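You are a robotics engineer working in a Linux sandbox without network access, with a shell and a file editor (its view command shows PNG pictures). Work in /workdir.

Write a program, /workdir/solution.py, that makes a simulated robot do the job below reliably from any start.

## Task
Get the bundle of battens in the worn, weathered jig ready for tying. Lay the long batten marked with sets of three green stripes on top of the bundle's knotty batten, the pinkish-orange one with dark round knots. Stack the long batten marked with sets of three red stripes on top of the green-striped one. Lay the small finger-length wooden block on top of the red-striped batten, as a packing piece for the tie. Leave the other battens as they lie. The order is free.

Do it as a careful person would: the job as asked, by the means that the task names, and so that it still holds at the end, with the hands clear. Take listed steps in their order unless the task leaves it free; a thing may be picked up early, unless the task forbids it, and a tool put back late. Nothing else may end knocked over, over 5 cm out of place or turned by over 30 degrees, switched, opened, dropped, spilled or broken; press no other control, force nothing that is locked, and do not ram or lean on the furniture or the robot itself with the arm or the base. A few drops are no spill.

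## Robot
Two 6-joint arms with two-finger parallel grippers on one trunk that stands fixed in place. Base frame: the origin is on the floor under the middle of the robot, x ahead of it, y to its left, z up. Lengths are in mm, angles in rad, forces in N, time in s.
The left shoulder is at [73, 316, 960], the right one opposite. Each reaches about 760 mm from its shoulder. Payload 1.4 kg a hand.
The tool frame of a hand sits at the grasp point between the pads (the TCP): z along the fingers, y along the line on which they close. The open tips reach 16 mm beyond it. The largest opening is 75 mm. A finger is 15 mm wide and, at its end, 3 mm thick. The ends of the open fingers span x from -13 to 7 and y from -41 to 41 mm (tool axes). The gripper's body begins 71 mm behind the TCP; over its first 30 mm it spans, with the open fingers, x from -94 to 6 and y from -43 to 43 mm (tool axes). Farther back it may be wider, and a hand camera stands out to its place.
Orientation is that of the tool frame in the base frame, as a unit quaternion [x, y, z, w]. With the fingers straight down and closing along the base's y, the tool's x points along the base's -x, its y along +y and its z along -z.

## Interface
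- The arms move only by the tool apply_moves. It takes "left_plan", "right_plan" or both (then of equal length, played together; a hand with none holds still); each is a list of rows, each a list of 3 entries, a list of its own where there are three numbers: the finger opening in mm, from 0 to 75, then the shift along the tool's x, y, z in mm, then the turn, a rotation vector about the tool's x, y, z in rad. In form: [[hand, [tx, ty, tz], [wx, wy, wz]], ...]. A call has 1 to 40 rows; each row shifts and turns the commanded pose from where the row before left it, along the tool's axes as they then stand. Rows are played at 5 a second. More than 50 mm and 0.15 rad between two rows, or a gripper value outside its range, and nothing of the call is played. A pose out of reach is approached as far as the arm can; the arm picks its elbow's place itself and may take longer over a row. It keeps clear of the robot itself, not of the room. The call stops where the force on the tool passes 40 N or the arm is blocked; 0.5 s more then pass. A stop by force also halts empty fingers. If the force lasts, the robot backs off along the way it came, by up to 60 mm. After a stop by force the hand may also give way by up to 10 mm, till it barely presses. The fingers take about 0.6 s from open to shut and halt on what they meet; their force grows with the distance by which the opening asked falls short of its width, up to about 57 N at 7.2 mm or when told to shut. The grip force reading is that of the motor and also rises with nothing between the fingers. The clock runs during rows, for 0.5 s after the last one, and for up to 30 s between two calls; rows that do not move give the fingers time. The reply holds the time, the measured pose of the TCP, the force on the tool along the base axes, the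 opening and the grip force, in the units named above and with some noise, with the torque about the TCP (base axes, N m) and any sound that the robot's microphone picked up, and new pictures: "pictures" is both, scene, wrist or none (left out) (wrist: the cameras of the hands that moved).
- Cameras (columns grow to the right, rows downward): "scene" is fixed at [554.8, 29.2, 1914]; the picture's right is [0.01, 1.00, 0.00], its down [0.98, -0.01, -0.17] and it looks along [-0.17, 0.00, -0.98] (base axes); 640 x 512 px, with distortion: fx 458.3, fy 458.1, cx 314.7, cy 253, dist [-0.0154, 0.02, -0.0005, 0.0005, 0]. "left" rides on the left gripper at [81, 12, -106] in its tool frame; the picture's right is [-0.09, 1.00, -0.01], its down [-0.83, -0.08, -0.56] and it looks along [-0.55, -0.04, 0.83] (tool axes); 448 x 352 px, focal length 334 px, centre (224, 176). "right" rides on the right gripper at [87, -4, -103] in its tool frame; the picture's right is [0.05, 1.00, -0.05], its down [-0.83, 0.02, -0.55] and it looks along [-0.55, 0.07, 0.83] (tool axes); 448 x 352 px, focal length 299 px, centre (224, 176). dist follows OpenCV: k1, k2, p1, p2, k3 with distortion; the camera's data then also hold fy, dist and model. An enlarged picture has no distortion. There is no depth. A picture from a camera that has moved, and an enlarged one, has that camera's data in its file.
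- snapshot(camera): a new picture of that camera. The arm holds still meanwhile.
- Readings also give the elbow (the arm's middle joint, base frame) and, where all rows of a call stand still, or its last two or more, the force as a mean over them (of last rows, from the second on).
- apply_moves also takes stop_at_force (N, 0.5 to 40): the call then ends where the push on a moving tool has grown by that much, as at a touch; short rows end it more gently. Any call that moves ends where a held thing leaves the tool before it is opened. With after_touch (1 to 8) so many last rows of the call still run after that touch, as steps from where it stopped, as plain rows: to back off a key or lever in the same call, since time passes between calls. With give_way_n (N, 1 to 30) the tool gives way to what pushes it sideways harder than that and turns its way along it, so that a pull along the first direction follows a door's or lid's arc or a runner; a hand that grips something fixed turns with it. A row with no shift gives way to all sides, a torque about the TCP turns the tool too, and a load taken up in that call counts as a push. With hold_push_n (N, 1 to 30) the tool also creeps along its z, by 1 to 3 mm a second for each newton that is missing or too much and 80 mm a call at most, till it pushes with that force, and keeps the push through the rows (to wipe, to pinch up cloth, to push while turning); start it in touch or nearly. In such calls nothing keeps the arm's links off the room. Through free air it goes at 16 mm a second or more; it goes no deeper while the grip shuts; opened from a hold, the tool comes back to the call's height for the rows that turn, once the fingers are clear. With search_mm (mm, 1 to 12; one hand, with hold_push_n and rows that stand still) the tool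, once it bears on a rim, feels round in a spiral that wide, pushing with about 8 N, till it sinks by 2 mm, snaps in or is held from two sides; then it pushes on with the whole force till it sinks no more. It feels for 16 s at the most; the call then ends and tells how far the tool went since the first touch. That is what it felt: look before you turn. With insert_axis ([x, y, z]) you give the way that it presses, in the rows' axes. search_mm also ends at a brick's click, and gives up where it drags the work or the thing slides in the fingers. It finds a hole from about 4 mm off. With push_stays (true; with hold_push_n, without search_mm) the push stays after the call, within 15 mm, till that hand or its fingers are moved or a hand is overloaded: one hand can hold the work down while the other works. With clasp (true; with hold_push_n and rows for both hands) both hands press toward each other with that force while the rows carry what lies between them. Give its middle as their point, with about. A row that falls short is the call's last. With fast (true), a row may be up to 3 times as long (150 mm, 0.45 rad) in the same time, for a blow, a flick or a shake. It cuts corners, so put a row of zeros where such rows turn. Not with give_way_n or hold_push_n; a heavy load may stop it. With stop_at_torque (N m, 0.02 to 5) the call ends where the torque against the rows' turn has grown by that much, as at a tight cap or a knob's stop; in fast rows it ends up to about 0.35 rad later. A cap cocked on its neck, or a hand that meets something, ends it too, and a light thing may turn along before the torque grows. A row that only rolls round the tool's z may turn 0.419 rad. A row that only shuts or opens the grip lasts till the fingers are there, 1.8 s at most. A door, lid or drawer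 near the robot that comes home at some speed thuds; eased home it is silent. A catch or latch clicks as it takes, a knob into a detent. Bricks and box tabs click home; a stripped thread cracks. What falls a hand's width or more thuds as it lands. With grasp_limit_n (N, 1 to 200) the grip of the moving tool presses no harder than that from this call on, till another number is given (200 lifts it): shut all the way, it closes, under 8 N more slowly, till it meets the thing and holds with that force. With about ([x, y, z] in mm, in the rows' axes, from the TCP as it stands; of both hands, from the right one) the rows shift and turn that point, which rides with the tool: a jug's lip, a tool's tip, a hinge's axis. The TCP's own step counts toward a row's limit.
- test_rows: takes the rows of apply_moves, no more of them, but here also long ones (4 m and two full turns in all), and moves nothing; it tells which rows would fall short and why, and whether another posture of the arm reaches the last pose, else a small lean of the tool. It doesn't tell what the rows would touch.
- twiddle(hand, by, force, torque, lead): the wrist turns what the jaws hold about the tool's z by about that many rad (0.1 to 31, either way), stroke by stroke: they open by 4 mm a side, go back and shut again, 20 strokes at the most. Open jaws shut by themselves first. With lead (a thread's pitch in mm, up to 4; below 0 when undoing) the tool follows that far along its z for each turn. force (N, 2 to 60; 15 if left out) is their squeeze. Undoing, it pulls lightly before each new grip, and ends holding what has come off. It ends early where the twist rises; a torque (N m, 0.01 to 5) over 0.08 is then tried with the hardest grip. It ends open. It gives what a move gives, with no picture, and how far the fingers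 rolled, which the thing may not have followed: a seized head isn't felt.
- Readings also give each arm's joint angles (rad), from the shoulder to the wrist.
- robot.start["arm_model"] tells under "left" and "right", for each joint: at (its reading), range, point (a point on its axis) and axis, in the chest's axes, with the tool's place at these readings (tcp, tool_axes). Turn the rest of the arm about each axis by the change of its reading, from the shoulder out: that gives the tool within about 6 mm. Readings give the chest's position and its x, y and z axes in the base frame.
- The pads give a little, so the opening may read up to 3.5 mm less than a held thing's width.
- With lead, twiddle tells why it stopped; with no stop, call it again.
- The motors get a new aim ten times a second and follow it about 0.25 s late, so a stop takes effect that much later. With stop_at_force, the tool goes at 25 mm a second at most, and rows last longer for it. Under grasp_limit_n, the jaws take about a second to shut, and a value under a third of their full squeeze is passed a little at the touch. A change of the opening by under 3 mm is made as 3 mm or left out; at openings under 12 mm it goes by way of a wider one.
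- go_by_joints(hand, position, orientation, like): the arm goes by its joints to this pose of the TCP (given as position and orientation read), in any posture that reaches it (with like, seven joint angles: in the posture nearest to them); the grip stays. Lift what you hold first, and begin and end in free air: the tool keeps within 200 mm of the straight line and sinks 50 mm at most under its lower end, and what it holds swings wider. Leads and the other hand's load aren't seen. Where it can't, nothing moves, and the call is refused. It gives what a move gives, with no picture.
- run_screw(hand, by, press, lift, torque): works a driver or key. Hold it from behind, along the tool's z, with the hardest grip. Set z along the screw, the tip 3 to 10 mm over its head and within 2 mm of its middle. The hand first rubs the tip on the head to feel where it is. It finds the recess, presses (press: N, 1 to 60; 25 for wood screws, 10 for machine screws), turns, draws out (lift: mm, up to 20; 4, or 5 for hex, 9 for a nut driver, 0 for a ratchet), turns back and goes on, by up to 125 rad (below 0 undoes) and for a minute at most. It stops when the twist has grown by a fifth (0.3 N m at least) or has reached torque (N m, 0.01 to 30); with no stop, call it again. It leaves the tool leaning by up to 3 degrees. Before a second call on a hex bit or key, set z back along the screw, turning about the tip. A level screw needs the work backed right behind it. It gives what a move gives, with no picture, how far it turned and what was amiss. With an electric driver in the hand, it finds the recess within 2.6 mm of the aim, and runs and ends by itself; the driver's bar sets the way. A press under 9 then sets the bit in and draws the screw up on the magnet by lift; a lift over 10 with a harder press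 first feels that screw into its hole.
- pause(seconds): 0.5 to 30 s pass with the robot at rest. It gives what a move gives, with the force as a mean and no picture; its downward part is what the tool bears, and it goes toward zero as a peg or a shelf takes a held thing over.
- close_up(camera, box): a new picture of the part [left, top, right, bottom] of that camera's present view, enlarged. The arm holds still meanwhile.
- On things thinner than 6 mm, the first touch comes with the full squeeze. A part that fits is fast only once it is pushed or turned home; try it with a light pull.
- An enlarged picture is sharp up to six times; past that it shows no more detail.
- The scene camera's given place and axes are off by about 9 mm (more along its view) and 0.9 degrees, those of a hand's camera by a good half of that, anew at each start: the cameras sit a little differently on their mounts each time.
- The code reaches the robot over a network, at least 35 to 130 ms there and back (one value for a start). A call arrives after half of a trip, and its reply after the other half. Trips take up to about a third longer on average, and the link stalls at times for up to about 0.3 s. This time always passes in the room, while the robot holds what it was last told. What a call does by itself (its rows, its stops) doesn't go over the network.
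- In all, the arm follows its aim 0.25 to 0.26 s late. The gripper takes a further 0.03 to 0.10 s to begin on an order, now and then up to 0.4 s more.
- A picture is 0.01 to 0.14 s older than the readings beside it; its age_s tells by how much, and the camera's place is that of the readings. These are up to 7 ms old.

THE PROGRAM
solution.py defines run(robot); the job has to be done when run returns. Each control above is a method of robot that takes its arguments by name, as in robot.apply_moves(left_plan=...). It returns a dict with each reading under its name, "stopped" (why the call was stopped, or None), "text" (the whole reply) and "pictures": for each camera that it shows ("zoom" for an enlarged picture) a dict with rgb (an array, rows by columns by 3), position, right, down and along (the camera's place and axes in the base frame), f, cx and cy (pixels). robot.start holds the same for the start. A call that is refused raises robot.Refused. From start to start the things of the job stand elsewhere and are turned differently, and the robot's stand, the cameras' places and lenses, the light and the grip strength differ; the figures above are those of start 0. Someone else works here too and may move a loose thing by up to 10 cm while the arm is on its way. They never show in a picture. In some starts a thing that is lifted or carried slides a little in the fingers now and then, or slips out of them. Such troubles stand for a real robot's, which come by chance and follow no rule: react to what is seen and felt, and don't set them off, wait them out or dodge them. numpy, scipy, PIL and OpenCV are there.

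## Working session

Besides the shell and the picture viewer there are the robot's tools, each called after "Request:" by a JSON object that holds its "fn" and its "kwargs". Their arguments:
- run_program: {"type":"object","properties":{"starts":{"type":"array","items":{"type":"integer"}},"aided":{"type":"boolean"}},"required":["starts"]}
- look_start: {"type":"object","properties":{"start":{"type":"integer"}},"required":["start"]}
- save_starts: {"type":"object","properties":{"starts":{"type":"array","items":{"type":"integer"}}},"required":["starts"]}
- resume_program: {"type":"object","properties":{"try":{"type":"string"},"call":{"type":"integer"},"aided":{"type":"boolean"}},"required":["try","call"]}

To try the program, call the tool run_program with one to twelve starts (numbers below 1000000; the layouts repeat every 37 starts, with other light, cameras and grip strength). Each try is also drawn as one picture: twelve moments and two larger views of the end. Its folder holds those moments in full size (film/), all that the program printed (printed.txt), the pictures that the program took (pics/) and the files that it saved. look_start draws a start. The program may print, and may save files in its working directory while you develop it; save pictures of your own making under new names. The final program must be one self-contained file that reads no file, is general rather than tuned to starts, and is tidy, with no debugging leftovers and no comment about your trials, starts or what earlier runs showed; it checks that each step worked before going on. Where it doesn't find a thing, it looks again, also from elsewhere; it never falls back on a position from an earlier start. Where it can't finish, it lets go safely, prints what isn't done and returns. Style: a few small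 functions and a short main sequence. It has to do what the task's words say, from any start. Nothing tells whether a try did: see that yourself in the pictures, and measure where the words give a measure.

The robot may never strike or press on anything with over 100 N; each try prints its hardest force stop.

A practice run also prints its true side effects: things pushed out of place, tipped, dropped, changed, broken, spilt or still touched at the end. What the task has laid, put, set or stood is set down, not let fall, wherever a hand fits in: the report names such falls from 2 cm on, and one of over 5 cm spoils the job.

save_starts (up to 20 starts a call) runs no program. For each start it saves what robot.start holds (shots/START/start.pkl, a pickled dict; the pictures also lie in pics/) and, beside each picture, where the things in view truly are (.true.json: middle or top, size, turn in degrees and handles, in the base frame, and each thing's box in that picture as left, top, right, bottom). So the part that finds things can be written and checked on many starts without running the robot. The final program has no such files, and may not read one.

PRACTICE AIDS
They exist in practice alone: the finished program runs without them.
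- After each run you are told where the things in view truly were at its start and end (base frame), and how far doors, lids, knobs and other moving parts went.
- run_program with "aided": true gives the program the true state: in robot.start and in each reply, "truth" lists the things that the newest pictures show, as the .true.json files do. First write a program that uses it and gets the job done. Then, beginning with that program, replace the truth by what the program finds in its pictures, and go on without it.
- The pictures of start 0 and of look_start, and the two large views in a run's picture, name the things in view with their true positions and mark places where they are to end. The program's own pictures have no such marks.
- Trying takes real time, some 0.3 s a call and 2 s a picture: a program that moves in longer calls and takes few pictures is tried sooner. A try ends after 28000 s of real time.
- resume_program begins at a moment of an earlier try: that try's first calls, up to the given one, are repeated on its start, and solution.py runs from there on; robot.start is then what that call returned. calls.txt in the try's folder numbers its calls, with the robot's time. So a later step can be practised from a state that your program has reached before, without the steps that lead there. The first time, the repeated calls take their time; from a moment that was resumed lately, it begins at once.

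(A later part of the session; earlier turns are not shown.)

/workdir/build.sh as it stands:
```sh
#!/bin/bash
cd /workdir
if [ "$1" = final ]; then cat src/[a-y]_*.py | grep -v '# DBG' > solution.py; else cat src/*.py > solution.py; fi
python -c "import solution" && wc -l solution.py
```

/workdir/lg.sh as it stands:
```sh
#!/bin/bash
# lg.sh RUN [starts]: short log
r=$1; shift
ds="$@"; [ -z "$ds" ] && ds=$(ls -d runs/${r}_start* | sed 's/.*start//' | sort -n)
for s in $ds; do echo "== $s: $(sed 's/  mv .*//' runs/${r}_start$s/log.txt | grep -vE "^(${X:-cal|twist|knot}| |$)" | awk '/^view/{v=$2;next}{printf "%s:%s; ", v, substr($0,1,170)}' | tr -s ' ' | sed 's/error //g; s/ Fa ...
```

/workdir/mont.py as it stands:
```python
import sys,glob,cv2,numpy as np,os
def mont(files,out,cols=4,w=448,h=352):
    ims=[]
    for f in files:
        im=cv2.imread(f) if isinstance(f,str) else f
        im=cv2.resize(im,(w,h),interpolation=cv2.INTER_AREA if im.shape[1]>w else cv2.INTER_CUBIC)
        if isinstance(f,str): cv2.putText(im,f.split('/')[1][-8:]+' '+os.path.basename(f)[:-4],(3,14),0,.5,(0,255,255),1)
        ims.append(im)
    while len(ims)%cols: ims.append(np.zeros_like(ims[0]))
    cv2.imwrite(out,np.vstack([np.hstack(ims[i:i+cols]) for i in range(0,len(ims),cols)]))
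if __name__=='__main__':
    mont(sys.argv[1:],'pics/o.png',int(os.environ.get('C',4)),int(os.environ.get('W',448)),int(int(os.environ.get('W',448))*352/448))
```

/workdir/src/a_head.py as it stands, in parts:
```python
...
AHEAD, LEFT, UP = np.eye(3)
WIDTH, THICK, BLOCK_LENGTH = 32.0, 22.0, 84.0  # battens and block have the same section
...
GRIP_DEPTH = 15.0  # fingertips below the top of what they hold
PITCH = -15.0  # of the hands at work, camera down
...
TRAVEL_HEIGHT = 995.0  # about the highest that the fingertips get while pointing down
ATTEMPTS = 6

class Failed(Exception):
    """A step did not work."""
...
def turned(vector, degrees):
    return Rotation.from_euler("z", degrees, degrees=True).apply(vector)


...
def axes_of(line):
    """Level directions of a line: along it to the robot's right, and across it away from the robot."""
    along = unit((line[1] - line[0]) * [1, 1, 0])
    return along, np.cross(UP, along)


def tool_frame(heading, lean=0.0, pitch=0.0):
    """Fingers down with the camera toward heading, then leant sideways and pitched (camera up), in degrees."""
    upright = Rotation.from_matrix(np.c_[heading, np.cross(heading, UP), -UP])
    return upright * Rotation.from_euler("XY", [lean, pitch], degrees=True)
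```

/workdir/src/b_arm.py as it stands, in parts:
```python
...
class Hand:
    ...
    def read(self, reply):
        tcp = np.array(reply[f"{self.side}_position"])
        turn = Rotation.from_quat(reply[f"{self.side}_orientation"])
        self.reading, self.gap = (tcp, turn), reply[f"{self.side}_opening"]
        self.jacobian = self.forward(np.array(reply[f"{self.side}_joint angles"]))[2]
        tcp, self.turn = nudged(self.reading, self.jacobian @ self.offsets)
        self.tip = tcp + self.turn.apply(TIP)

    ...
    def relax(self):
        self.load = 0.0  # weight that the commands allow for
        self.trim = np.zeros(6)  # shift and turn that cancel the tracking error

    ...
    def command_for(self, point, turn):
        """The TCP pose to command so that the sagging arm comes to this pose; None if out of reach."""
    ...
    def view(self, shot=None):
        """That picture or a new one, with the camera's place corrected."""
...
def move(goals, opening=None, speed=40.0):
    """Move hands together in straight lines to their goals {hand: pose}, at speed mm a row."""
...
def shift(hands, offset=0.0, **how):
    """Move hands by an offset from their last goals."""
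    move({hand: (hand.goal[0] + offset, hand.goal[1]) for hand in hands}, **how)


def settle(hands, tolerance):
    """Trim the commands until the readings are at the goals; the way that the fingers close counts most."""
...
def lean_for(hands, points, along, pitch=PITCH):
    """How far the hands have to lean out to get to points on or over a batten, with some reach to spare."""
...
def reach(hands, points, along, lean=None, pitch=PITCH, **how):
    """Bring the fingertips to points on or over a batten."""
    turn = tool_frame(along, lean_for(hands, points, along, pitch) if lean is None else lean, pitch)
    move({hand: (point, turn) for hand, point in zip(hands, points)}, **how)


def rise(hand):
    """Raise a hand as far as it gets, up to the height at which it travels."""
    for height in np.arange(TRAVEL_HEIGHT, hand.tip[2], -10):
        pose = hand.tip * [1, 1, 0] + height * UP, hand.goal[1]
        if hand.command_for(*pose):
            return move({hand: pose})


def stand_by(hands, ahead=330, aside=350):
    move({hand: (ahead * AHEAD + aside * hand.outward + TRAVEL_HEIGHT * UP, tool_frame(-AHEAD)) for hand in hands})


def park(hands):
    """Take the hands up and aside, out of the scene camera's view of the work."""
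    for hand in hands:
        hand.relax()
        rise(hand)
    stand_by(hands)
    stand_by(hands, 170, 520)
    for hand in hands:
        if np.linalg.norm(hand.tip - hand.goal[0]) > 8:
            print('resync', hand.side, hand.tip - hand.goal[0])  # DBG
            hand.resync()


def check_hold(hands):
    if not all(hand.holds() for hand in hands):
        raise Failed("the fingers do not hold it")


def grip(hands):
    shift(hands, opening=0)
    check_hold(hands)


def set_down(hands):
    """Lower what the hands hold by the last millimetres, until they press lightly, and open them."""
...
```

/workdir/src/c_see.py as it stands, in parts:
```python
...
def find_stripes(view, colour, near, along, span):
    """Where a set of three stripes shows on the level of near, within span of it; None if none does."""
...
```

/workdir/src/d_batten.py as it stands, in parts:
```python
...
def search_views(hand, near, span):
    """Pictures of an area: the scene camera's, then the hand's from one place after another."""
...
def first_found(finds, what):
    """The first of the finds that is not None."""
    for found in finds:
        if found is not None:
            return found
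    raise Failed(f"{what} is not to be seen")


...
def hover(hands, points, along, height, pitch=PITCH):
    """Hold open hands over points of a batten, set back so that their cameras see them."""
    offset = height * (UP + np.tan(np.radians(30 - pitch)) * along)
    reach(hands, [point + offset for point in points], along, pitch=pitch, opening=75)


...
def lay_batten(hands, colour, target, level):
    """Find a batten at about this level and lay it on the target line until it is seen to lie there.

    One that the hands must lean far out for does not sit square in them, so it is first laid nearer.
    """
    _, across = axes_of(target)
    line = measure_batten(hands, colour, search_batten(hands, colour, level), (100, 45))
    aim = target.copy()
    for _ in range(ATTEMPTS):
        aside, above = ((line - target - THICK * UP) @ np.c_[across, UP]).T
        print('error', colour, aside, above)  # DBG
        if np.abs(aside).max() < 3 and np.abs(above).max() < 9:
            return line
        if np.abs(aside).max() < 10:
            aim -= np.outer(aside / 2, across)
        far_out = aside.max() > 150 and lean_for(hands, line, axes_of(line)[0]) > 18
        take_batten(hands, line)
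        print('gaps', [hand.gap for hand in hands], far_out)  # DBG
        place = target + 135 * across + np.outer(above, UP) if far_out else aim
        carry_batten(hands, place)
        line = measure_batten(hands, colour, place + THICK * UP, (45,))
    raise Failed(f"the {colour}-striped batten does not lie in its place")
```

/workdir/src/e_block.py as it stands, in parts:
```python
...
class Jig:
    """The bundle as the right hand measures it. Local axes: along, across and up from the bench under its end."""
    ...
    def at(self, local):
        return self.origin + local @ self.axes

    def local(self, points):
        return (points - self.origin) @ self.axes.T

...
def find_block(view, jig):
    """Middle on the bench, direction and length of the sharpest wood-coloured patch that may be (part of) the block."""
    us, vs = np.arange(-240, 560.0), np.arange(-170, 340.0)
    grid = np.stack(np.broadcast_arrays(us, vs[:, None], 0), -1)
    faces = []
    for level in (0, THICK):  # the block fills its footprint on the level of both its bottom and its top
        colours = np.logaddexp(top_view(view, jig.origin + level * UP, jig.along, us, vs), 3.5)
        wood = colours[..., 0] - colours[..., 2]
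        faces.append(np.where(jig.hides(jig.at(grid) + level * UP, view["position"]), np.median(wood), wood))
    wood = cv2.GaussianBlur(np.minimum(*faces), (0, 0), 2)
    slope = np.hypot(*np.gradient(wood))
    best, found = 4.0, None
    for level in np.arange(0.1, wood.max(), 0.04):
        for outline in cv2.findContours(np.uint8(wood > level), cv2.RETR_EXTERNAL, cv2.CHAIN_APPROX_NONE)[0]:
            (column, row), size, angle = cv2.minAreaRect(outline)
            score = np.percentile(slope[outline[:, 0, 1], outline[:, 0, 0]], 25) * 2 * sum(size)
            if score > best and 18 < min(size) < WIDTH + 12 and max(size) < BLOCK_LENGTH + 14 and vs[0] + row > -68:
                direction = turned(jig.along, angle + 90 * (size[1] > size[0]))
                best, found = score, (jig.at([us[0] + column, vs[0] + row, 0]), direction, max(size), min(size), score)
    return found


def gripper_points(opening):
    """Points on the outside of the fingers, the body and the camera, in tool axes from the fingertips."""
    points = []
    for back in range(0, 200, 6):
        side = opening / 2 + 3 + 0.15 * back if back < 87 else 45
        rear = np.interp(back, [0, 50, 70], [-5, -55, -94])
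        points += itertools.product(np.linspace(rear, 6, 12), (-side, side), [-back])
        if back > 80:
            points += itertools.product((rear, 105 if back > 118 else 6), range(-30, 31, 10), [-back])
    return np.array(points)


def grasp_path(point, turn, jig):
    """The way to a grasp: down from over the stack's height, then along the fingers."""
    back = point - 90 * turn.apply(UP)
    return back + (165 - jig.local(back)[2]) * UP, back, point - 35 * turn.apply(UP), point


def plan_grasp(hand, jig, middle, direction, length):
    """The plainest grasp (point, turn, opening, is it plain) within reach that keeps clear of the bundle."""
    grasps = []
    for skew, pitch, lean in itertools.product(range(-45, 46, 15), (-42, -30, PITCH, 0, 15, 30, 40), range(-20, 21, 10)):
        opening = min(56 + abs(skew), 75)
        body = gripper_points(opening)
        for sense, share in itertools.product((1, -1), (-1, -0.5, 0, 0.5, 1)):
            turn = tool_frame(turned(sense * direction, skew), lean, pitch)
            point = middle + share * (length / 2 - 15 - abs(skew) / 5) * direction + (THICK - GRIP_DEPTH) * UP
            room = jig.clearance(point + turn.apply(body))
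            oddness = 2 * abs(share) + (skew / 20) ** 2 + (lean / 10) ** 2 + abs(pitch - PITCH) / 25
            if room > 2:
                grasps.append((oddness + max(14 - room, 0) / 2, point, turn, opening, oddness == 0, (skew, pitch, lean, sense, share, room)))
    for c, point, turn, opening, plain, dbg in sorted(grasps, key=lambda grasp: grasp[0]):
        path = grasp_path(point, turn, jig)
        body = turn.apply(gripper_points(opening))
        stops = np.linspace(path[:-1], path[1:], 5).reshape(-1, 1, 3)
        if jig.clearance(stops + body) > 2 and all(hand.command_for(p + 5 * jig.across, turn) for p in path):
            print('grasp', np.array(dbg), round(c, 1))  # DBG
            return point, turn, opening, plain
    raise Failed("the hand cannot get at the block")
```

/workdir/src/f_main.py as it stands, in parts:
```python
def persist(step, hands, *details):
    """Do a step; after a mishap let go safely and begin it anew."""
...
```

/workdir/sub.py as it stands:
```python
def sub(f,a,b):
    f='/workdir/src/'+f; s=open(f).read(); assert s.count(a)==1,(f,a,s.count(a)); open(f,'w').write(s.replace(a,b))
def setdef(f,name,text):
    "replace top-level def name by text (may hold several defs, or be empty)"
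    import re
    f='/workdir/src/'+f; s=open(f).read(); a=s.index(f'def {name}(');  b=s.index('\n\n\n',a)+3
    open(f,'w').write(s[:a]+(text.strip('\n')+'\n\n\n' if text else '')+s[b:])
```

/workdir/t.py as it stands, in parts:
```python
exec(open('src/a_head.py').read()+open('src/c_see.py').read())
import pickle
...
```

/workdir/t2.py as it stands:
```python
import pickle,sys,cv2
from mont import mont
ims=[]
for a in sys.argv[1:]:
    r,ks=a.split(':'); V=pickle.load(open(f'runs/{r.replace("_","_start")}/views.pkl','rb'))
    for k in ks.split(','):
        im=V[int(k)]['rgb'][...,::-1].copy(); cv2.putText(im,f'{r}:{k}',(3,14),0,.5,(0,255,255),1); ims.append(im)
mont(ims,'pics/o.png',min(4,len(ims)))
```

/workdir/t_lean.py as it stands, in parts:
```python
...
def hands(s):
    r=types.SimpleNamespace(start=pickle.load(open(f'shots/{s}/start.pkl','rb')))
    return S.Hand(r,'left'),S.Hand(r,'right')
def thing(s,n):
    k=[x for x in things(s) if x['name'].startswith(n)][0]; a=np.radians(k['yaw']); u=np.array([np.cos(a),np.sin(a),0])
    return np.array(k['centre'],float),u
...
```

```bash
cd /workdir && python - <<'E'
from sub import *
s=open('src/e_block.py').read()
s=s[:s.index('def gripper_points')]
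s=s.replace("direction, max(size), min(size), score)","direction, max(size))")
s+='''def gripper_points(opening):
    """Points on the outside of the fingers, the body and the camera, in tool axes from the fingertips."""
    points = []
    for back in range(0, 200, 6):
        side = opening / 2 + 3 + 0.15 * back if back < 84 else 43
        rear = np.interp(back, [0, 50, 70], [-5, -55, -94])
        points += itertools.product(np.linspace(rear, 6, 10), (-side, side), [-back])
        if back >= 84:
            points += itertools.product((rear, 105 if back >= 120 else 6), (-25, 0, 25), [-back])
    return np.array(points)


def choose_way(hand, jig, options, opening, room, cargo=np.zeros((1, 3)), onward=lambda point: []):
    """Of options (cost, point, turn), the best within reach with at least that room beside the bundle.

    Gives its turn and its way (down from above the stack, in along the fingers and onward), or None.
    """
    body, ways = gripper_points(opening), []
    for cost, point, turn in options:
        back = point - RETREAT * turn.apply(UP)
        way = np.array([back + max(165 - jig.local(back)[2], 0) * UP, back, point, *onward(point)])
        shape = np.r_[turn.apply(body), cargo]
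        clearance = jig.clearance(np.linspace(way[:-1], way[1:], 4).reshape(-1, 1, 3) + shape)
        if clearance > room and jig.local(point + shape)[:, 2].min() > -3:
            ways.append((cost + max(16 - clearance, 0) / 3, turn, way, clearance))
    for c, turn, way, clearance in sorted(ways, key=lambda option: option[0]):
        if all(hand.command_for(point + 5 * jig.across, turn) for point in way):
            print('way', round(c, 1), round(clearance), jig.local(way[2]), 'xz', turn.as_matrix().T[[0, 2]].dot(jig.axes.T).ravel())  # DBG
            return turn, way
    return None


def follow(hand, turn, way, **how):
    for point in way:
        move({hand: (point, turn)}, **how)


def withdraw(hand, jig):
    """Take the hand up and over the free bench beyond the bundle, from where it can turn either way."""
    rise(hand)
    follow(hand, tool_frame(-jig.across, 0, PITCH), [jig.at(CLEARING + 175 * UP)])


def inspect_block(hand, jig, near):
    """The block as seen from close above, or from beyond the bundle's end if it lies by or under that."""
    for _ in range(3):
        u, v, _ = jig.local(near)
        tucked = u < 70 and v < 160
        point, heading = (jig.at([70, v, 44]), jig.along) if tucked else (near + 75 * UP, -jig.across)
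        options = [(abs(skew) + lean + abs(pitch + 22), point, tool_frame(turned(heading, skew), lean, pitch))
                   for skew, lean, pitch in itertools.product((0, -20, 45), (0, 10, 20), (-22, -35, -48))]
        turn, way = first_found([choose_way(hand, jig, options, 75, 8)], "the block's place")
        follow(hand, turn, way, opening=75)
        found = find_block(hand.view(), jig)
        print('block', found and (jig.local(found[0]), jig.axes @ found[1], found[2]))  # DBG
        withdraw(hand, jig)
        if found is None or np.linalg.norm(found[0] - near) < 25 and found[2] > 55:
            return found
        near = found[0]
    return None


def locate_block(hand, jig):
    """Inspect whatever looks like the block from afar, then the places under the bundle."""
    sightings = (find_block(view, jig) for view in search_views(hand, jig.at([150, 90, 0]), 300))
    guesses = itertools.chain((found[0] for found in sightings if found), jig.at([[-40, 0, 0], [-40, 70, 0]]))
    for guess in guesses:
        stand_by([hand])
        found = inspect_block(hand, jig, guess)
        if found:
            return found
    raise Failed("the block is not to be seen")


def plan_grasp(hand, jig, middle, direction):
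    """The way to grip the block across its middle, or None."""
    point = middle + (THICK - GRIP_DEPTH) * UP
    options = [(abs(skew) / 20 + abs(lean) / 10 + abs(pitch - PITCH) / 25, point,
                tool_frame(turned(sense * direction, skew), lean, pitch))
               for sense, skew, lean, pitch in itertools.product((1, -1), (0, -15, 15), (0, -10, 10), (-40, -28, -15, 0, 15))]
    outline = itertools.product(np.linspace(-0.5, 0.5, 8) * BLOCK_LENGTH, (-WIDTH / 2, WIDTH / 2), (0, GRIP_DEPTH))
    return choose_way(hand, jig, options, 58, 9, np.array(list(outline)) @ [direction, np.cross(UP, direction), UP])


def draw_out(hand, jig, middle, direction, length):
    """Put the shut fingertips on the block and slide it to the free bench."""
    options = [((offset / 16) ** 2 + (lean / 50) ** 2 + (pitch / 60) ** 2, middle + offset * direction + (THICK + 2) * UP,
                tool_frame(turned(jig.along, heading), lean, pitch))
               for offset, heading, lean, pitch in itertools.product(
                   np.linspace(-1, 1, 5) * (length / 2 - 14), range(-195, 16, 15), range(-60, 61, 15), range(-45, 46, 15))]

    def onward(point):
        u, v, height = jig.local(point)
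        return jig.at([[max(u, 60), v, height], CLEARING + height * UP])

    turn, way = first_found([choose_way(hand, jig, options, 0, 1, onward=onward)], "a way to the block")
    follow(hand, turn, way[:2], opening=0)
    follow(hand, turn, [way[2] + 6 * UP - 25 * turn.apply(UP)])
    settle([hand], 1.5)
    follow(hand, turn, [way[2] + 5 * UP], speed=6)
    hand.view()  # DBG
    hand.load = -4.0
    follow(hand, turn, way[2:], speed=10)
    hand.view()  # DBG
    hand.relax()
    shift([hand], 15 * UP, speed=10)
    withdraw(hand, jig)


def take_block(hand, jig, turn, way):
    """Go to the block, look that it is still there, grip it and lift it."""
    follow(hand, turn, way[:2], opening=75)
    found = find_block(hand.view(), jig)
    error = (found[0] - way[2]) * [1, 1, 0] if found else np.inf
    print('relook', error, found and found[2])  # DBG
    if np.linalg.norm(error) > 20:
        raise Failed("the block is no longer where it was")
    follow(hand, turn, [way[2] + error - 30 * turn.apply(UP)], opening=58)
    settle([hand], 2)
    follow(hand, turn, [way[2] + error], speed=8)
    settle([hand], 2)
    grip([hand])
    print('gap', hand.gap)  # DBG
    withdraw(hand, jig)


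def lay_block(hands, jig, red):
    """Fetch the block and lay it lengthwise over the red stripes, which it is then seen to cover."""
    hand, along = hands[1], axes_of(red)[0]
    park(hands)
    block = locate_block(hand, jig)
    if not plan_grasp(hand, jig, *block[:2]):
        draw_out(hand, jig, *block)
        block = inspect_block(hand, jig, jig.at(CLEARING))
    turn, way = first_found([block and plan_grasp(hand, jig, *block[:2])], "a way to grip the block")
    take_block(hand, jig, turn, way)
    x, _, z = turn.inv().apply(UP)
    pitch = np.degrees(np.arctan2(x, -z))
    for height, speed, tolerance in ((22, 25, 2), (7, 4, 0.9)):
        reach([hand], [red[1] + (THICK - GRIP_DEPTH + height) * UP], along, pitch=pitch, speed=speed)
        settle([hand], tolerance)
        check_hold([hand])
    hand.view()  # DBG
    set_down([hand])
    shift([hand], -40 * hand.turn.apply(UP), speed=10)
    hover([hand], red[1:], along, 60)
    if find_stripes(hand.view(), "red", red[1], along, 100) is not None:
        raise Failed("the block does not lie on the red-striped batten")


'''
open('src/e_block.py','w').write(s)
sub('a_head.py','ATTEMPTS = 6','''RETREAT = 90.0  # how far the fingers go in and out along themselves
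CLEARING = np.array([130.0, 30.0, 0.0])  # free bench beyond the bundle's end: along, across, up
ATTEMPTS = 6''')
setdef('b_arm.py','rise','''
def rise(hand):
    """Draw a hand back along its fingers and then up, as far as it gets toward the height at which it travels."""
    for way in (-RETREAT * hand.turn.apply(UP), 250 * UP):
        for point in np.linspace(hand.goal[0] + way, hand.goal[0], 25, endpoint=False):
            if point[2] < TRAVEL_HEIGHT - 30 and hand.command_for(point, hand.goal[1]):
                move({hand: (point, hand.goal[1])})
                break
''')
s=open('src/f_main.py').read()
s=s[:s.index('    park(hands)\n    along, across')]+'''    persist(lay_block, hands, Jig(knotty), red)
    park(hands)
'''
open('src/f_main.py','w').write(s)
sub('d_batten.py','target + 135 * across','target + 143 * across')
sub('d_batten.py','aside.max() > 150','aside.max() > 160')
E
./build.sh; cat > tb2.py <<'E'
import pickle,numpy as np,solution as S,time,sys
from t_lean import thing,hands
from multiprocessing import Pool
import io,contextlib
class Stop(Exception): pass
def stop(*a,**k): raise Stop
S.follow=stop
def one(s):
    b,bu=thing(s,'short'); k,ku=thing(s,'knot'); h=hands(s)[1]
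    top=k+11*S.UP
    jig=S.Jig(np.array([top-13*ku,top+512*ku])); l=jig.local(b); t=time.time(); o=io.StringIO(); m=jig.at(l*[1,1,0])
    with contextlib.redirect_stdout(io.StringIO()):
        try: S.inspect_block(h,jig,m)
        except Stop: pass
        except S.Failed: o.write('NOVIEW ')
        g=S.plan_grasp(h,jig,m,bu)
        bad=[a for a in range(0,180,15) if not S.plan_grasp(h,jig,jig.at(S.CLEARING-[15,0,0]),S.turned(ku,a))]
        if bad: o.write(f'clearing {bad} ')
        if not h.command_for(jig.at(S.CLEARING+175*S.UP),S.tool_frame(-jig.across,0,-15)): o.write('NOHUB ')
        L=[]
        for p in (-40,-15,15):
            try: L.append(S.lean_for([h],[jig.at([-145,0,177])],ku,p))
            except S.Failed: L.append(99)
        if max(L): o.write(f'lean {L} ')
    with contextlib.redirect_stdout(o):
        if not g:
            try: S.draw_out(h,jig,m,bu,82)
            except Stop: pass
            except S.Failed: print('FAIL')
    return f"{s} {l.round()} x{b[0]:.0f} {o.getvalue().strip()} {time.time()-t:.0f}s" if o.getvalue() else ''
if __name__=='__main__':
    print('\n'.join(' '.join(x.split()) for x in Pool(2).map(one,range(37)) if x))
E
OMP_NUM_THREADS=1 python tb2.py
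```

```text
809 solution.py
0 [ 30. 162. 11.] x561 lean [0, 0, 8] 1s
1 [213. 138. 11.] x563 lean [0, 0, 8] 1s
2 [40. 99. 11.] x546 lean [0, 0, 12] 1s
3 [259. 92. 11.] x491 lean [0, 0, 6] 1s
4 [211. 94. 11.] x506 lean [0, 0, 10] 1s
5 [-25. 78. 11.] x495 lean [0, 0, 10] way 3.8 13 [-19.6 65.8 24. ] xz [-0.4 -0.8 -0.4 -0.8 0.5 -0.4] 11s
6 [-21. 33. 11.] x417 lean [0, 0, 4] way 2.2 18 [-7.8 31.5 24. ] xz [-0.3 -1. 0. -0.8 0.2 -0.5] 6s
7 [273. 44. 11.] x516 lean [0, 2, 20] 1s
8 [61. 45. 11.] x464 lean [0, 0, 16] 1s
9 [133. -20. 11.] x382 lean [0, 0, 12] 1s
10 [303. 11. 11.] x502 lean [0, 0, 16] 1s
11 [144. -24. 11.] x376 lean [0, 0, 12] 1s
12 [80. 61. 11.] x443 lean [0, 0, 8] 1s
13 [177. -1. 11.] x383 lean [0, 0, 4] 1s
14 [-39. 50. 11.] x486 lean [0, 0, 16] way 5.0 8 [-28.2 41.9 24. ] xz [-0.3 -0.9 0.3 -0.9 0.2 -0.4] 6s
15 [299. 15. 11.] x377 lean [0, 0, 14] 1s
16 [37. 94. 11.] x509 lean [0, 0, 12] 1s
17 [ 92. 101. 11.] x511 lean [0, 0, 16] 1s
18 [-81. -35. 11.] x426 lean [0, 0, 16] way 0.4 17 [-81.3 -35. 24. ] xz [-1. -0. 0. -0. 0.5 -0.9] 6s
19 [110. 28. 11.] x471 lean [0, 0, 14] 1s
20 [180. 20. 11.] x473 lean [0, 0, 14] 1s
21 [94. 59. 11.] x542 lean [0, 4, 20] 1s
22 [-45. -34. 11.] x427 lean [0, 0, 12] way 0.4 17 [-45.5 -33.7 24. ] xz [-1. -0. -0. -0. 0.5 -0.9] 6s
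23 [223. 233. 11.] x640 lean [0, 0, 12] 1s
24 [383. 21. 11.] x361 lean [0, 0, 6] 1s
26 [ 55. 228. 11.] x711 lean [0, 0, 12] 1s
27 [265. 86. 11.] x489 lean [0, 0, 12] 1s
28 [ 52. 172. 11.] x641 lean [0, 0, 12] 1s
29 [ 17. 105. 11.] x504 lean [0, 0, 6] way 0.1 20 [ 17.4 105.4 24. ] xz [-0.9 0.3 0.3 -0.2 0.1 -1. ] 6s
30 [114. 6. 11.] x421 lean [0, 0, 8] 1s
31 [-57. 77. 11.] x533 lean [0, 0, 16] way 8.3 5 [-35.2 92.9 24. ] xz [-0.2 -0.9 -0.3 -0.9 0.3 -0.4] 11s
32 [145. 72. 11.] x494 lean [0, 0, 16] 1s
33 [154. 38. 11.] x491 lean [0, 0, 12] 1s
34 [ 39. -13. 11.] x445 lean [0, 0, 14] way 0.1 19 [ 38.9 -13.1 24. ] xz [-0.9 0.2 0.3 -0.2 0.1 -1. ] 6s
35 [-75. -6. 11.] x418 lean [0, 0, 10] way 3.5 17 [-54.5 -23.8 24. ] xz [-0.9 -0. 0.4 -0.4 0.5 -0.8] 7s
36 [ 35. -20. 11.] x413 lean [0, 0, 18] 1s
```

```bash
cd /workdir && python - <<'E'
from sub import *
setdef('b_arm.py','rise','''
def rise(hand, height=TRAVEL_HEIGHT):
    """Draw a hand back along its fingers and then up, as far as it gets toward this height."""
    for way in (-RETREAT * hand.turn.apply(UP), 250 * UP):
        for point in np.linspace(hand.goal[0] + way, hand.goal[0], 25, endpoint=False):
            if point[2] < height and hand.command_for(point, hand.goal[1]):
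                move({hand: (point, hand.goal[1])})
                break
''')
setdef('e_block.py','withdraw','''
def withdraw(hand, jig):
    """Take the hand up and over the free bench beyond the bundle, from where it can turn either way."""
    over = jig.at(CLEARING + 175 * UP)
    rise(hand, over[2])
    follow(hand, tool_frame(-jig.across, 0, PITCH), [over])
''')
E
./build.sh
```

```text
810 solution.py
```

Request:
{"fn": "run_program", "kwargs": {"starts": [6,9,14,22,26,35]}}

```text
start 6: the program ran to its end; ended at 260 s after 190 calls; force stops 0; side effects: none; picture: runs/016_start6/film.png
truly, at the start (base frame, mm): green-marked batten middle [531.0, 343.0, 882.0], turned -96.0 degrees; knotty batten middle [462.0, 338.0, 860.0], turned -97.0 degrees; red-marked batten middle [590.0, 328.0, 838.0], turned -96.0 degrees; short batten end middle [417.0, -297.0, 778.0], turned 78.0 degrees; wooden batten middle [462.0, 342.0, 838.0], turned -97.0 degrees; wooden batten middle [495.0, 338.0, 860.0], turned -97.0 degrees; wooden batten middle [494.0, 334.0, 838.0], turned -97.0 degrees; wooden batten middle [529.0, 345.0, 860.0], turned -97.0 degrees; wooden batten middle [527.0, 327.0, 838.0], turned -97.0 degrees
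truly, at the end (base frame, mm): green-marked batten middle [463.0, 351.0, 882.0], turned -97.0 degrees; knotty batten middle [462.0, 338.0, 860.0], turned -97.0 degrees; red-marked batten middle [461.0, 348.0, 904.0], turned -97.0 degrees; short batten end middle [399.0, -173.0, 926.0], turned 83.0 degrees; wooden batten middle [462.0, 342.0, 838.0], turned -97.0 degrees; wooden batten middle [495.0, 338.0, 860.0], turned -97.0 degrees; wooden batten middle [494.0, 334.0, 838.0], turned -97.0 degrees; wooden batten middle [529.0, 345.0, 860.0], turned -97.0 degrees; wooden batten middle [527.0, 327.0, 838.0], turned -97.0 degrees

start 9: the program ran to its end; ended at 226 s after 175 calls; force stops 0; side effects: none; picture: runs/016_start9/film.png
truly, at the start (base frame, mm): green-marked batten middle [484.0, 441.0, 883.0], turned -91.0 degrees; knotty batten middle [416.0, 429.0, 861.0], turned -91.0 degrees; red-marked batten middle [544.0, 431.0, 839.0], turned -91.0 degrees; short batten end middle [382.0, -361.0, 779.0], turned 76.0 degrees; wooden batten middle [416.0, 433.0, 839.0], turned -91.0 degrees; wooden batten middle [449.0, 432.0, 861.0], turned -91.0 degrees; wooden batten middle [448.0, 428.0, 839.0], turned -91.0 degrees; wooden batten middle [481.0, 442.0, 861.0], turned -91.0 degrees; wooden batten middle [481.0, 424.0, 839.0], turned -91.0 degrees
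truly, at the end (base frame, mm): green-marked batten middle [419.0, 440.0, 883.0], turned -91.0 degrees; knotty batten middle [416.0, 429.0, 861.0], turned -91.0 degrees; red-marked batten middle [417.0, 440.0, 905.0], turned -91.0 degrees; short batten end middle [405.0, -86.0, 927.0], turned 87.0 degrees; wooden batten middle [416.0, 433.0, 839.0], turned -91.0 degrees; wooden batten middle [449.0, 432.0, 861.0], turned -91.0 degrees; wooden batten middle [448.0, 428.0, 839.0], turned -91.0 degrees; wooden batten middle [481.0, 442.0, 861.0], turned -91.0 degrees; wooden batten middle [481.0, 424.0, 839.0], turned -91.0 degrees

start 14: the program ran to its end; ended at 634 s after 399 calls; force stops 0; side effects: none; picture: runs/016_start14/film.png
truly, at the start (base frame, mm): green-marked batten middle [505.0, 460.0, 878.0], turned -89.0 degrees; knotty batten middle [436.0, 446.0, 856.0], turned -90.0 degrees; red-marked batten middle [585.0, 493.0, 834.0], turned -87.0 degrees; short batten end middle [486.0, -172.0, 774.0], turned 53.0 degrees; wooden batten middle [436.0, 450.0, 834.0], turned -90.0 degrees; wooden batten middle [469.0, 450.0, 856.0], turned -90.0 degrees; wooden batten middle [469.0, 447.0, 834.0], turned -90.0 degrees; wooden batten middle [502.0, 461.0, 856.0], turned -90.0 degrees; wooden batten middle [502.0, 443.0, 834.0], turned -90.0 degrees
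truly, at the end (base frame, mm): green-marked batten middle [439.0, 461.0, 878.0], turned -90.0 degrees; knotty batten middle [436.0, 446.0, 856.0], turned -90.0 degrees; red-marked batten middle [439.0, 461.0, 900.0], turned -91.0 degrees; short batten end middle [432.0, -60.0, 922.0], turned 89.0 degrees; wooden batten middle [436.0, 450.0, 834.0], turned -90.0 degrees; wooden batten middle [469.0, 450.0, 856.0], turned -90.0 degrees; wooden batten middle [469.0, 447.0, 834.0], turned -90.0 degrees; wooden batten middle [502.0, 461.0, 856.0], turned -90.0 degrees; wooden batten middle [502.0, 443.0, 834.0], turned -90.0 degrees

start 22: the program ran to its end; ended at 250 s after 182 calls; force stops 0; side effects: none; picture: runs/016_start22/film.png
truly, at the start (base frame, mm): green-marked batten middle [550.0, 382.0, 892.0], turned -91.0 degrees; knotty batten middle [482.0, 370.0, 870.0], turned -92.0 degrees; red-marked batten middle [622.0, 292.0, 848.0], turned -91.0 degrees; short batten end middle [427.0, -240.0, 788.0], turned 96.0 degrees; wooden batten middle [482.0, 374.0, 848.0], turned -92.0 degrees; wooden batten middle [515.0, 373.0, 870.0], turned -92.0 degrees; wooden batten middle [515.0, 369.0, 848.0], turned -92.0 degrees; wooden batten middle [548.0, 383.0, 870.0], turned -92.0 degrees; wooden batten middle [547.0, 365.0, 848.0], turned -92.0 degrees
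truly, at the end (base frame, mm): green-marked batten middle [483.0, 386.0, 892.0], turned -92.0 degrees; knotty batten middle [482.0, 370.0, 870.0], turned -92.0 degrees; red-marked batten middle [482.0, 385.0, 914.0], turned -92.0 degrees; short batten end middle [466.0, -139.0, 936.0], turned 88.0 degrees; wooden batten middle [482.0, 374.0, 848.0], turned -92.0 degrees; wooden batten middle [515.0, 373.0, 870.0], turned -92.0 degrees; wooden batten middle [548.0, 383.0, 870.0], turned -92.0 degrees; wooden batten middle [547.0, 365.0, 848.0], turned -92.0 degrees

start 26: the program ran to its end; ended at 344 s after 234 calls; force stops 0; side effects: none; picture: runs/016_start26/film.png
truly, at the start (base frame, mm): green-marked batten middle [476.0, 432.0, 879.0], turned -83.0 degrees; knotty batten middle [410.0, 412.0, 857.0], turned -84.0 degrees; red-marked batten middle [537.0, 431.0, 835.0], turned -83.0 degrees; short batten end middle [711.0, -272.0, 775.0], turned 10.0 degrees; wooden batten middle [409.0, 416.0, 835.0], turned -84.0 degrees; wooden batten middle [442.0, 419.0, 857.0], turned -84.0 degrees; wooden batten middle [442.0, 415.0, 835.0], turned -84.0 degrees; wooden batten middle [473.0, 434.0, 857.0], turned -84.0 degrees; wooden batten middle [475.0, 415.0, 835.0], turned -84.0 degrees
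truly, at the end (base frame, mm): green-marked batten middle [410.0, 425.0, 879.0], turned -84.0 degrees; knotty batten middle [410.0, 412.0, 857.0], turned -84.0 degrees; red-marked batten middle [411.0, 423.0, 901.0], turned -84.0 degrees; short batten end middle [465.0, -94.0, 923.0], turned 93.0 degrees; wooden batten middle [409.0, 416.0, 835.0], turned -84.0 degrees; wooden batten middle [442.0, 419.0, 857.0], turned -84.0 degrees; wooden batten middle [473.0, 434.0, 857.0], turned -84.0 degrees; wooden batten middle [475.0, 415.0, 835.0], turned -84.0 degrees

start 35: the program ran to its end; ended at 365 s after 254 calls; force stops 0; side effects: none; picture: runs/016_start35/film.png
truly, at the start (base frame, mm): green-marked batten middle [565.0, 368.0, 882.0], turned -96.0 degrees; knotty batten middle [495.0, 362.0, 860.0], turned -97.0 degrees; red-marked batten middle [697.0, 378.0, 838.0], turned -101.0 degrees; short batten end middle [418.0, -215.0, 778.0], turned 42.0 degrees; wooden batten middle [496.0, 366.0, 838.0], turned -97.0 degrees; wooden batten middle [528.0, 362.0, 860.0], turned -97.0 degrees; wooden batten middle [528.0, 359.0, 838.0], turned -97.0 degrees; wooden batten middle [562.0, 370.0, 860.0], turned -97.0 degrees; wooden batten middle [560.0, 351.0, 838.0], turned -97.0 degrees
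truly, at the end (base frame, mm): green-marked batten middle [497.0, 376.0, 882.0], turned -97.0 degrees; knotty batten middle [495.0, 362.0, 860.0], turned -97.0 degrees; red-marked batten middle [496.0, 375.0, 904.0], turned -97.0 degrees; short batten end middle [433.0, -149.0, 926.0], turned 83.0 degrees; wooden batten middle [496.0, 366.0, 838.0], turned -97.0 degrees; wooden batten middle [528.0, 362.0, 860.0], turned -97.0 degrees; wooden batten middle [561.0, 370.0, 860.0], turned -97.0 degrees
```

```bash
cd /workdir && X='cal|twist|knot|error|gaps' N=2600 ./lg.sh 016
```

```text
== 6: 48:way 0.0 21 [70. 27.4 44. ] xz [ 0.9 0. -0.4 -0.4 -0. -0.9]; 49:block (array([-15.8, 31. , 0. ]), array([-1. , 0.1, 0. ]), 75.53714752197266); 49:way 1.4 15 [-4. 29.6 24. ] xz [-0.7 -0. 0.7 -0.7 -0. -0.7]; 51:way 0.0 81 [130. 30. 75.] xz [-0. -0.9 -0.4 0. 0.4 -0.9]; 52:block (array([73.5, 27.1, 0. ]), array([1., 0., 0.]), 80.05553436279297); 52:way 0.0 26 [73.5 27.1 75. ] xz [-0. -0.9 -0.4 0. 0.4 -0.9]; 53:block (array([71.5, 26.9, 0. ]), array([1., 0., 0.]), 80.1387939453125); 53:way 1.3 16 [71.5 26.9 7. ] xz [ 0.9 -0.2 -0.5 -0.5 0.1 -0.9]; 54:relook [-1.3 -2.3 -0. ] 79.26455688476562; 54:gap 31.3; 
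== 9: 50:way 0.0 96 [143.4 -22.2 75. ] xz [-0. -0.9 -0.4 0. 0.4 -0.9]; 51:block (array([141.7, -20. , 0. ]), array([-1. , 0.2, 0. ]), 81.20664978027344); 51:way 0.0 69 [141.7 -20. 7. ] xz [ 0.9 -0.2 -0.3 -0.3 0. -1. ]; 51:way 0.0 69 [141.7 -20. 7. ] xz [ 0.9 -0.2 -0.3 -0.3 0. -1. ]; 52:relook [-0.1 1.8 -0. ] 78.87788391113281; 52:gap 31.2; 
== 14: 54:way 0.0 26 [70. -0. 44.] xz [ 0.9 -0. -0.4 -0.4 0. -0.9]; 55:block (array([-34.4, 49.9, 0. ]), array([-0.8, 0.6, 0. ]), 75.05964660644531); 55:way 0.0 20 [70. 49.9 44. ] xz [ 0.9 -0. -0.4 -0.4 0. -0.9]; 56:block (array([-41., 51., 0.]), array([-0.8, 0.6, 0. ]), 77.7860107421875); 56:way 5.5 12 [-21.4 35.5 24. ] xz [-0.3 -0.9 0.3 -0.9 0.2 -0.4]; 58:way 0.0 81 [130. 30. 75.] xz [ 0. -0.9 -0.4 0. 0.4 -0.9]; 59:block (array([-19.5, 49.5, 0. ]), array([-0.7, 0.7, 0. ]), 59.39696502685547); 59:way 0.0 20 [70. 49.5 44. ] xz [ 0.9 -0. -0.4 -0.4 0. -0.9]; 60:block (array([-33.4, 50.6, 0. ]), array([-0.8, 0.6, 0. ]), 79.02291870117188); 60:lay_block: a way to grip the block is not to be seen; 62:way 0.0 20 [70. 34.5 44. ] xz [ 0.9 -0. -0.4 -0.4 0. -0.9]; 63:block (array([-32.1, 50.5, 0. ]), array([-0.8, 0.6, 0. ]), 78.55540466308594); 63:way 0.0 20 [70. 50.5 44. ] xz [ 0.9 -0. -0.4 -0.4 0. -0.9]; 64:block (array([-33.7, 50.1, 0. ]), array([-0.8, 0.6, 0. ]), 79.38905334472656); 64:way 4.2 11 [-23.5 42.3 24. ] xz [-0.3 -0.9 0.3 -0.9 0.2 -0.4]; 66:way 0.0 81 [130. 30. 75.] xz [ 0. -0.9 -0.4 0. 0.4 -0.9]; 67:block (array([-17.9, 46.7, 0. ]), array([-0.8, 0.6, 0. ]), 68.00487518310547); 67:way 0.0 20 [70. 46.7 44. ] xz [ 0.9 -0. -0.4 -0.4 0. -0.9]; 68:block (array([-25.4, 50. , 0. ]), array([-0.8, 0.6, 0. ]), 78.57930755615234); 68:lay_block: a way to grip the block is not to be seen; 69:way 0.0 20 [70. 38. 44.] xz [ 0.9 -0. -0.4 -0.4 0. -0.9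]; 70:block (array([-24.4, 50.2, 0. ]), array([-0.8, 0.6, 0. ]), 78.40380859375); 70:way 2.4 16 [-14.5 42.4 24. ] xz [-0.3 -0.9 0.3 -0.9 0.2 -0.4]; 72:way 0.0 81 [130. 30. 75.] xz [ 0. -0.9 -0.4 0. 0.4 -0.9]; 73:block (array([-14.4, 49.7, 0. ]), array([-0.8, 0.6, 0. ]), 80.20000457763672); 73:way 0.0 20 [70. 49.7 44. ] xz [ 0.9 -0. -0.4 -0.4 0. -0.9]; 74:block (array([-18.5, 48.9, 0. ]), array([-0.8, 0.6, 0. ]), 78.55540466308594); 74:lay_block: a way to grip the block is not to be seen; 75:way 0.0 20 [70. 38.5 44. ] xz [ 0.9 -0. -0.4 -0.4 0. -0.9]; 76:block (array([-17.3, 49.4, 0. ]), array([-0.8, 0.6, 0. ]), 79.7971420288086); 76:way 2.1 18 [-7.2 41.2 24. ] xz [-0.3 -1. 0. -0.8 0.2 -0.5]; 78:way 0.0 81 [130. 30. 75.] xz [ 0. -0.9 -0.4 0. 0.4 -0.9]; 79:block (array([-2.5, 47.5, 0. ]), array([-0.8, 0.6, 0. ]), 77.93538665771484); 79:way 0.0 20 [70. 47.5 44. ] xz [ 0.9 -0. -0.4 -0.4 0. -0.9]; 80:block (array([-5.2, 47.4, 0. ]), array([-0.8, 0.6, 0. ]), 78.0); 80:lay_block: a way to grip the block is not to be seen; 81:way 0.0 20 [70. 39.9 44. ] xz [ 0.9 -0. -0.4 -0.4 0. -0.9]; 82:block (array([-4.9, 47.2, 0. ]), array([-0.
== 22: 48:way 0.0 20 [ 70. -30. 44.] xz [ 0.9 0. -0.4 -0.4 -0. -0.9]; 49:block (array([-45.9, -38. , 0. ]), array([1. , 0.1, 0. ]), 76.0846939086914); 49:way 0.4 18 [-45.9 -38. 24. ] xz [-1. -0. 0. -0. 0.5 -0.9]; 51:way 0.0 81 [130. 30. 75.] xz [-0. -0.9 -0.4 0. 0.4 -0.9]; 52:block (array([114.1, 32.1, 0. ]), array([1. , 0.1, 0. ]), 81.00740814208984); 52:way 1.0 37 [114.1 32.1 7. ] xz [ 1. 0.2 -0.3 -0.3 0.1 -1. ]; 53:relook [-5.6 -1.8 -0. ] 78.20601654052734; 53:gap 31.5; 
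== 26: 48:way 26.0 29 [ 56.3 238.3 75. ] xz [-0. -0.7 -0.7 -0. 0.7 -0.7]; 49:block None; 50:way 13.0 35 [ 60.4 226.1 75. ] xz [-0. -0.8 -0.6 0. 0.6 -0.8]; 51:block (array([ 47.1, 250.4, 0. ]), array([-0.1, 1. , 0. ]), 70.46332550048828); 51:way 26.0 20 [ 47.1 250.4 75. ] xz [-0. -0.7 -0.7 -0. 0.7 -0.7]; 52:block None; 53:way 13.0 29 [ 54.9 224.2 75. ] xz [-0. -0.8 -0.6 0. 0.6 -0.8]; 54:block (array([ 46.8, 248.8, 0. ]), array([-0.1, 1. , 0. ]), 71.4414291381836); 54:way 26.0 20 [ 46.8 248.8 75. ] xz [-0. -0.7 -0.7 -0. 0.7 -0.7]; 55:block None; 56:way 26.0 27 [ 54.4 232.1 75. ] xz [-0. -0.7 -0.7 -0. 0.7 -0.7]; 57:block (array([ 46. , 251.5, 0. ]), array([0., 1., 0.]), 35.0); 57:way 26.0 19 [ 46. 251.5 75. ] xz [-0. -0.7 -0.7 -0. 0.7 -0.7]; 58:block None; 59:way 13.0 25 [ 50.2 226.9 75. ] xz [-0. -0.8 -0.6 0. 0.6 -0.8]; 60:block (array([ 47.4, 250.9, 0. ]), array([-0.1, 1. , 0. ]), 77.36161041259766); 60:way 1.0 32 [ 47.4 250.9 7. ] xz [ 0.1 -0.8 -0.6 -0. 0.6 -0.8]; 60:way 1.0 32 [ 47.4 250.9 7. ] xz [ 0.1 -0.8 -0.6 -0. 0.6 -0.8]; 61:relook [-19. -0.7 -0. ] 77.37429809570312; 61:gap 31.5; 
== 35: 50:way 0.0 23 [ 70. -22.4 44. ] xz [ 0.9 0. -0.4 -0.4 0. -0.9]; 51:block (array([-66. , -21.1, 0. ]), array([-0.7, 0.7, 0. ]), 53.01366424560547); 51:way 0.0 24 [ 70. -21.1 44. ] xz [ 0.9 0. -0.4 -0.4 0. -0.9]; 52:block (array([-66., -21., 0.]), array([-0.7, 0.7, 0. ]), 52.32590103149414); 52:way 0.0 24 [ 70. -21. 44.] xz [ 0.9 0. -0.4 -0.4 0. -0.9]; 53:block (array([-63.7, -22.7, 0. ]), array([-0.7, 0.7, 0. ]), 46.66904067993164); 54:way 0.0 23 [ 70. -21.7 44. ] xz [ 0.9 0. -0.4 -0.4 0. -0.9]; 55:block (array([-66., -20., 0.]), array([-0.7, 0.7, 0. ]), 52.32590103149414); 55:way 0.0 24 [ 70. -20. 44.] xz [ 0.9 0. -0.4 -0.4 0. -0.9]; 56:block (array([-67., -20., 0.]), array([-0.7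, 0.7, 0. ]), 55.154327392578125); 56:way 0.6 16 [-62.2 -24.8 24. ] xz [-1. 0.1 0.2 -0.1 0.5 -0.8]; 58:way 0.0 81 [130. 30. 75.] xz [ 0. -0.9 -0.4 -0. 0.4 -0.9]; 59:block (array([89.3, 28.8, 0. ]), array([-1. , 0.3, 0. ]), 80.08120727539062); 59:way 0.0 41 [89.3 28.8 75. ] xz [ 0. -0.9 -0.4 -0. 0.4 -0.9]; 60:block (array([89. , 29.6, 0. ]), array([-1. , 0.3, 0. ]), 80.49327850341797); 60:way 0.5 30 [89. 29.6 7. ] xz [ 0.8 -0.2 -0.5 -0.5 0.1 -0.9]; 61:relook [ 0.9 1.5 -0. ] 80.94292449951172; 61:gap 31.1; 
```

```bash
cd /workdir && python t2.py 016_14:55,56,57 016_6:49,50,54,55 016_26:48,50,60 016_35:50,56; grep -A12 '^view 55' runs/016_start14/log.txt | tail -7 | cut -c1-170;  grep -A5 '^view 56' runs/016_start14/log.txt | cut -c1-170; grep -B2 -A5 '^view 49' runs/016_start6/log.txt | cut -c1-170; grep -B2 -A5 '^view 49' runs/016_start22/log.txt | cut -c1-170
```

```text
  mv follow<inspect_block<locate_block | r [ 473. -314.  928.] e[ 1.3 -1.3  3. ] r[-0.5 -0.1 -0.2] t[0. 0. 0.] ln0 g74.8
  mv follow<inspect_block<locate_block | r [ 473. -314.  890.] e[ 3.4 -2.   4.9] r[-0.5 -0.8 -0.2] t[0. 0. 0.] ln0 g74.8
  mv follow<inspect_block<locate_block | r [ 474. -281.  807.] e[ 4.9 -2.4  7. ] r[-0.5 -1.   0. ] t[0. 0. 0.] ln0 g74.8
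view 56 right
block (array([-41.,  51.,   0.]), array([-0.8,  0.6,  0. ]), 77.7860107421875)
  mv rise<withdraw<inspect_block | r [ 471. -314.  890.] e[-0.7 -0.2 -4. ] r[-0.3  0.8 -0.2] t[0. 0. 0.] ln0 g74.8
  mv rise<withdraw<inspect_block | r [ 471. -314.  930.] e[-0.2  0.  -6.6] r[-0.3  0.9 -0. ] t[0. 0. 0.] ln0 g74.8
view 56 right
block (array([-41.,  51.,   0.]), array([-0.8,  0.6,  0. ]), 77.7860107421875)
  mv rise<withdraw<inspect_block | r [ 471. -314.  890.] e[-0.7 -0.2 -4. ] r[-0.3  0.8 -0.2] t[0. 0. 0.] ln0 g74.8
  mv rise<withdraw<inspect_block | r [ 471. -314.  930.] e[-0.2  0.  -6.6] r[-0.3  0.9 -0. ] t[0. 0. 0.] ln0 g74.8
  mv follow<withdraw<inspect_block | r [ 452. -340.  938.] e[ 2.   1.6 -2.9] r[0.  0.1 0.3] t[0. 0. 0.] ln0 g74.8
way 5.5 12 [-21.4  35.5  24. ] xz [-0.3 -0.9  0.3 -0.9  0.2 -0.4]
  mv follow<inspect_block<locate_block | r [ 388. -419.  897.] e[0.9 1.1 5. ] r[-0.5 -0.3  0.3] t[0. 0. 0.] ln0 g74.8
  mv follow<inspect_block<locate_block | r [ 393. -386.  813.] e[ 0.9 -0.5  4.7] r[-0.7 -0.5  0.4] t[0. 0. 0.] ln0 g74.8
view 49 right
block (array([-15.8,  31. ,   0. ]), array([-1. ,  0.1,  0. ]), 75.53714752197266)
  mv rise<withdraw<inspect_block | r [ 388. -418.  897.] e[-2.5  4.1 -4.9] r[0.2 1.2 0.2] t[0. 0. 0.] ln0 g74.8
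  mv rise<withdraw<inspect_block | r [ 388. -418.  937.] e[-1.4  3.6 -3.3] r[0.1 0.9 0.2] t[0. 0. 0.] ln0 g74.8
  mv follow<withdraw<inspect_block | r [ 387. -446.  944.] e[ 1.5  3.7 -1.7] r[0.6 0.4 1.1] t[0. 0. 0.] ln0 g74.8
way 1.4 15 [-4.  29.6 24. ] xz [-0.7 -0.   0.7 -0.7 -0.  -0.7]
  mv follow<inspect_block<locate_block | r [ 424. -387.  904.] e[ 0.1 -0.8  5. ] r[-0.8 -0.6 -0.1] t[0. 0. 0.] ln-0 g74.8
  mv follow<inspect_block<locate_block | r [ 426. -353.  820.] e[ 2.3 -3.8  5. ] r[-0.8 -0.9 -0. ] t[0. 0. 0.] ln-0 g74.8
view 49 right
block (array([-45.9, -38. ,   0. ]), array([1. , 0.1, 0. ]), 76.0846939086914)
  mv rise<withdraw<inspect_block | r [ 423. -385.  904.] e[-3.6  1.4 -4.8] r[-0.   1.  -0.1] t[0. 0. 0.] ln-0 g74.8
  mv rise<withdraw<inspect_block | r [ 423. -385.  944.] e[-3.   0.8 -4.2] r[ 0.1  0.9 -0.2] t[0. 0. 0.] ln-0 g74.8
  mv follow<withdraw<inspect_block | r [ 483. -416.  951.] e[-1.3 -0.1  2.8] r[ 0.  -0.8  0. ] t[0. 0. 0.] ln-0 g74.8
way 0.4 18 [-45.9 -38.   24. ] xz [-1.  -0.   0.  -0.   0.5 -0.9]
```

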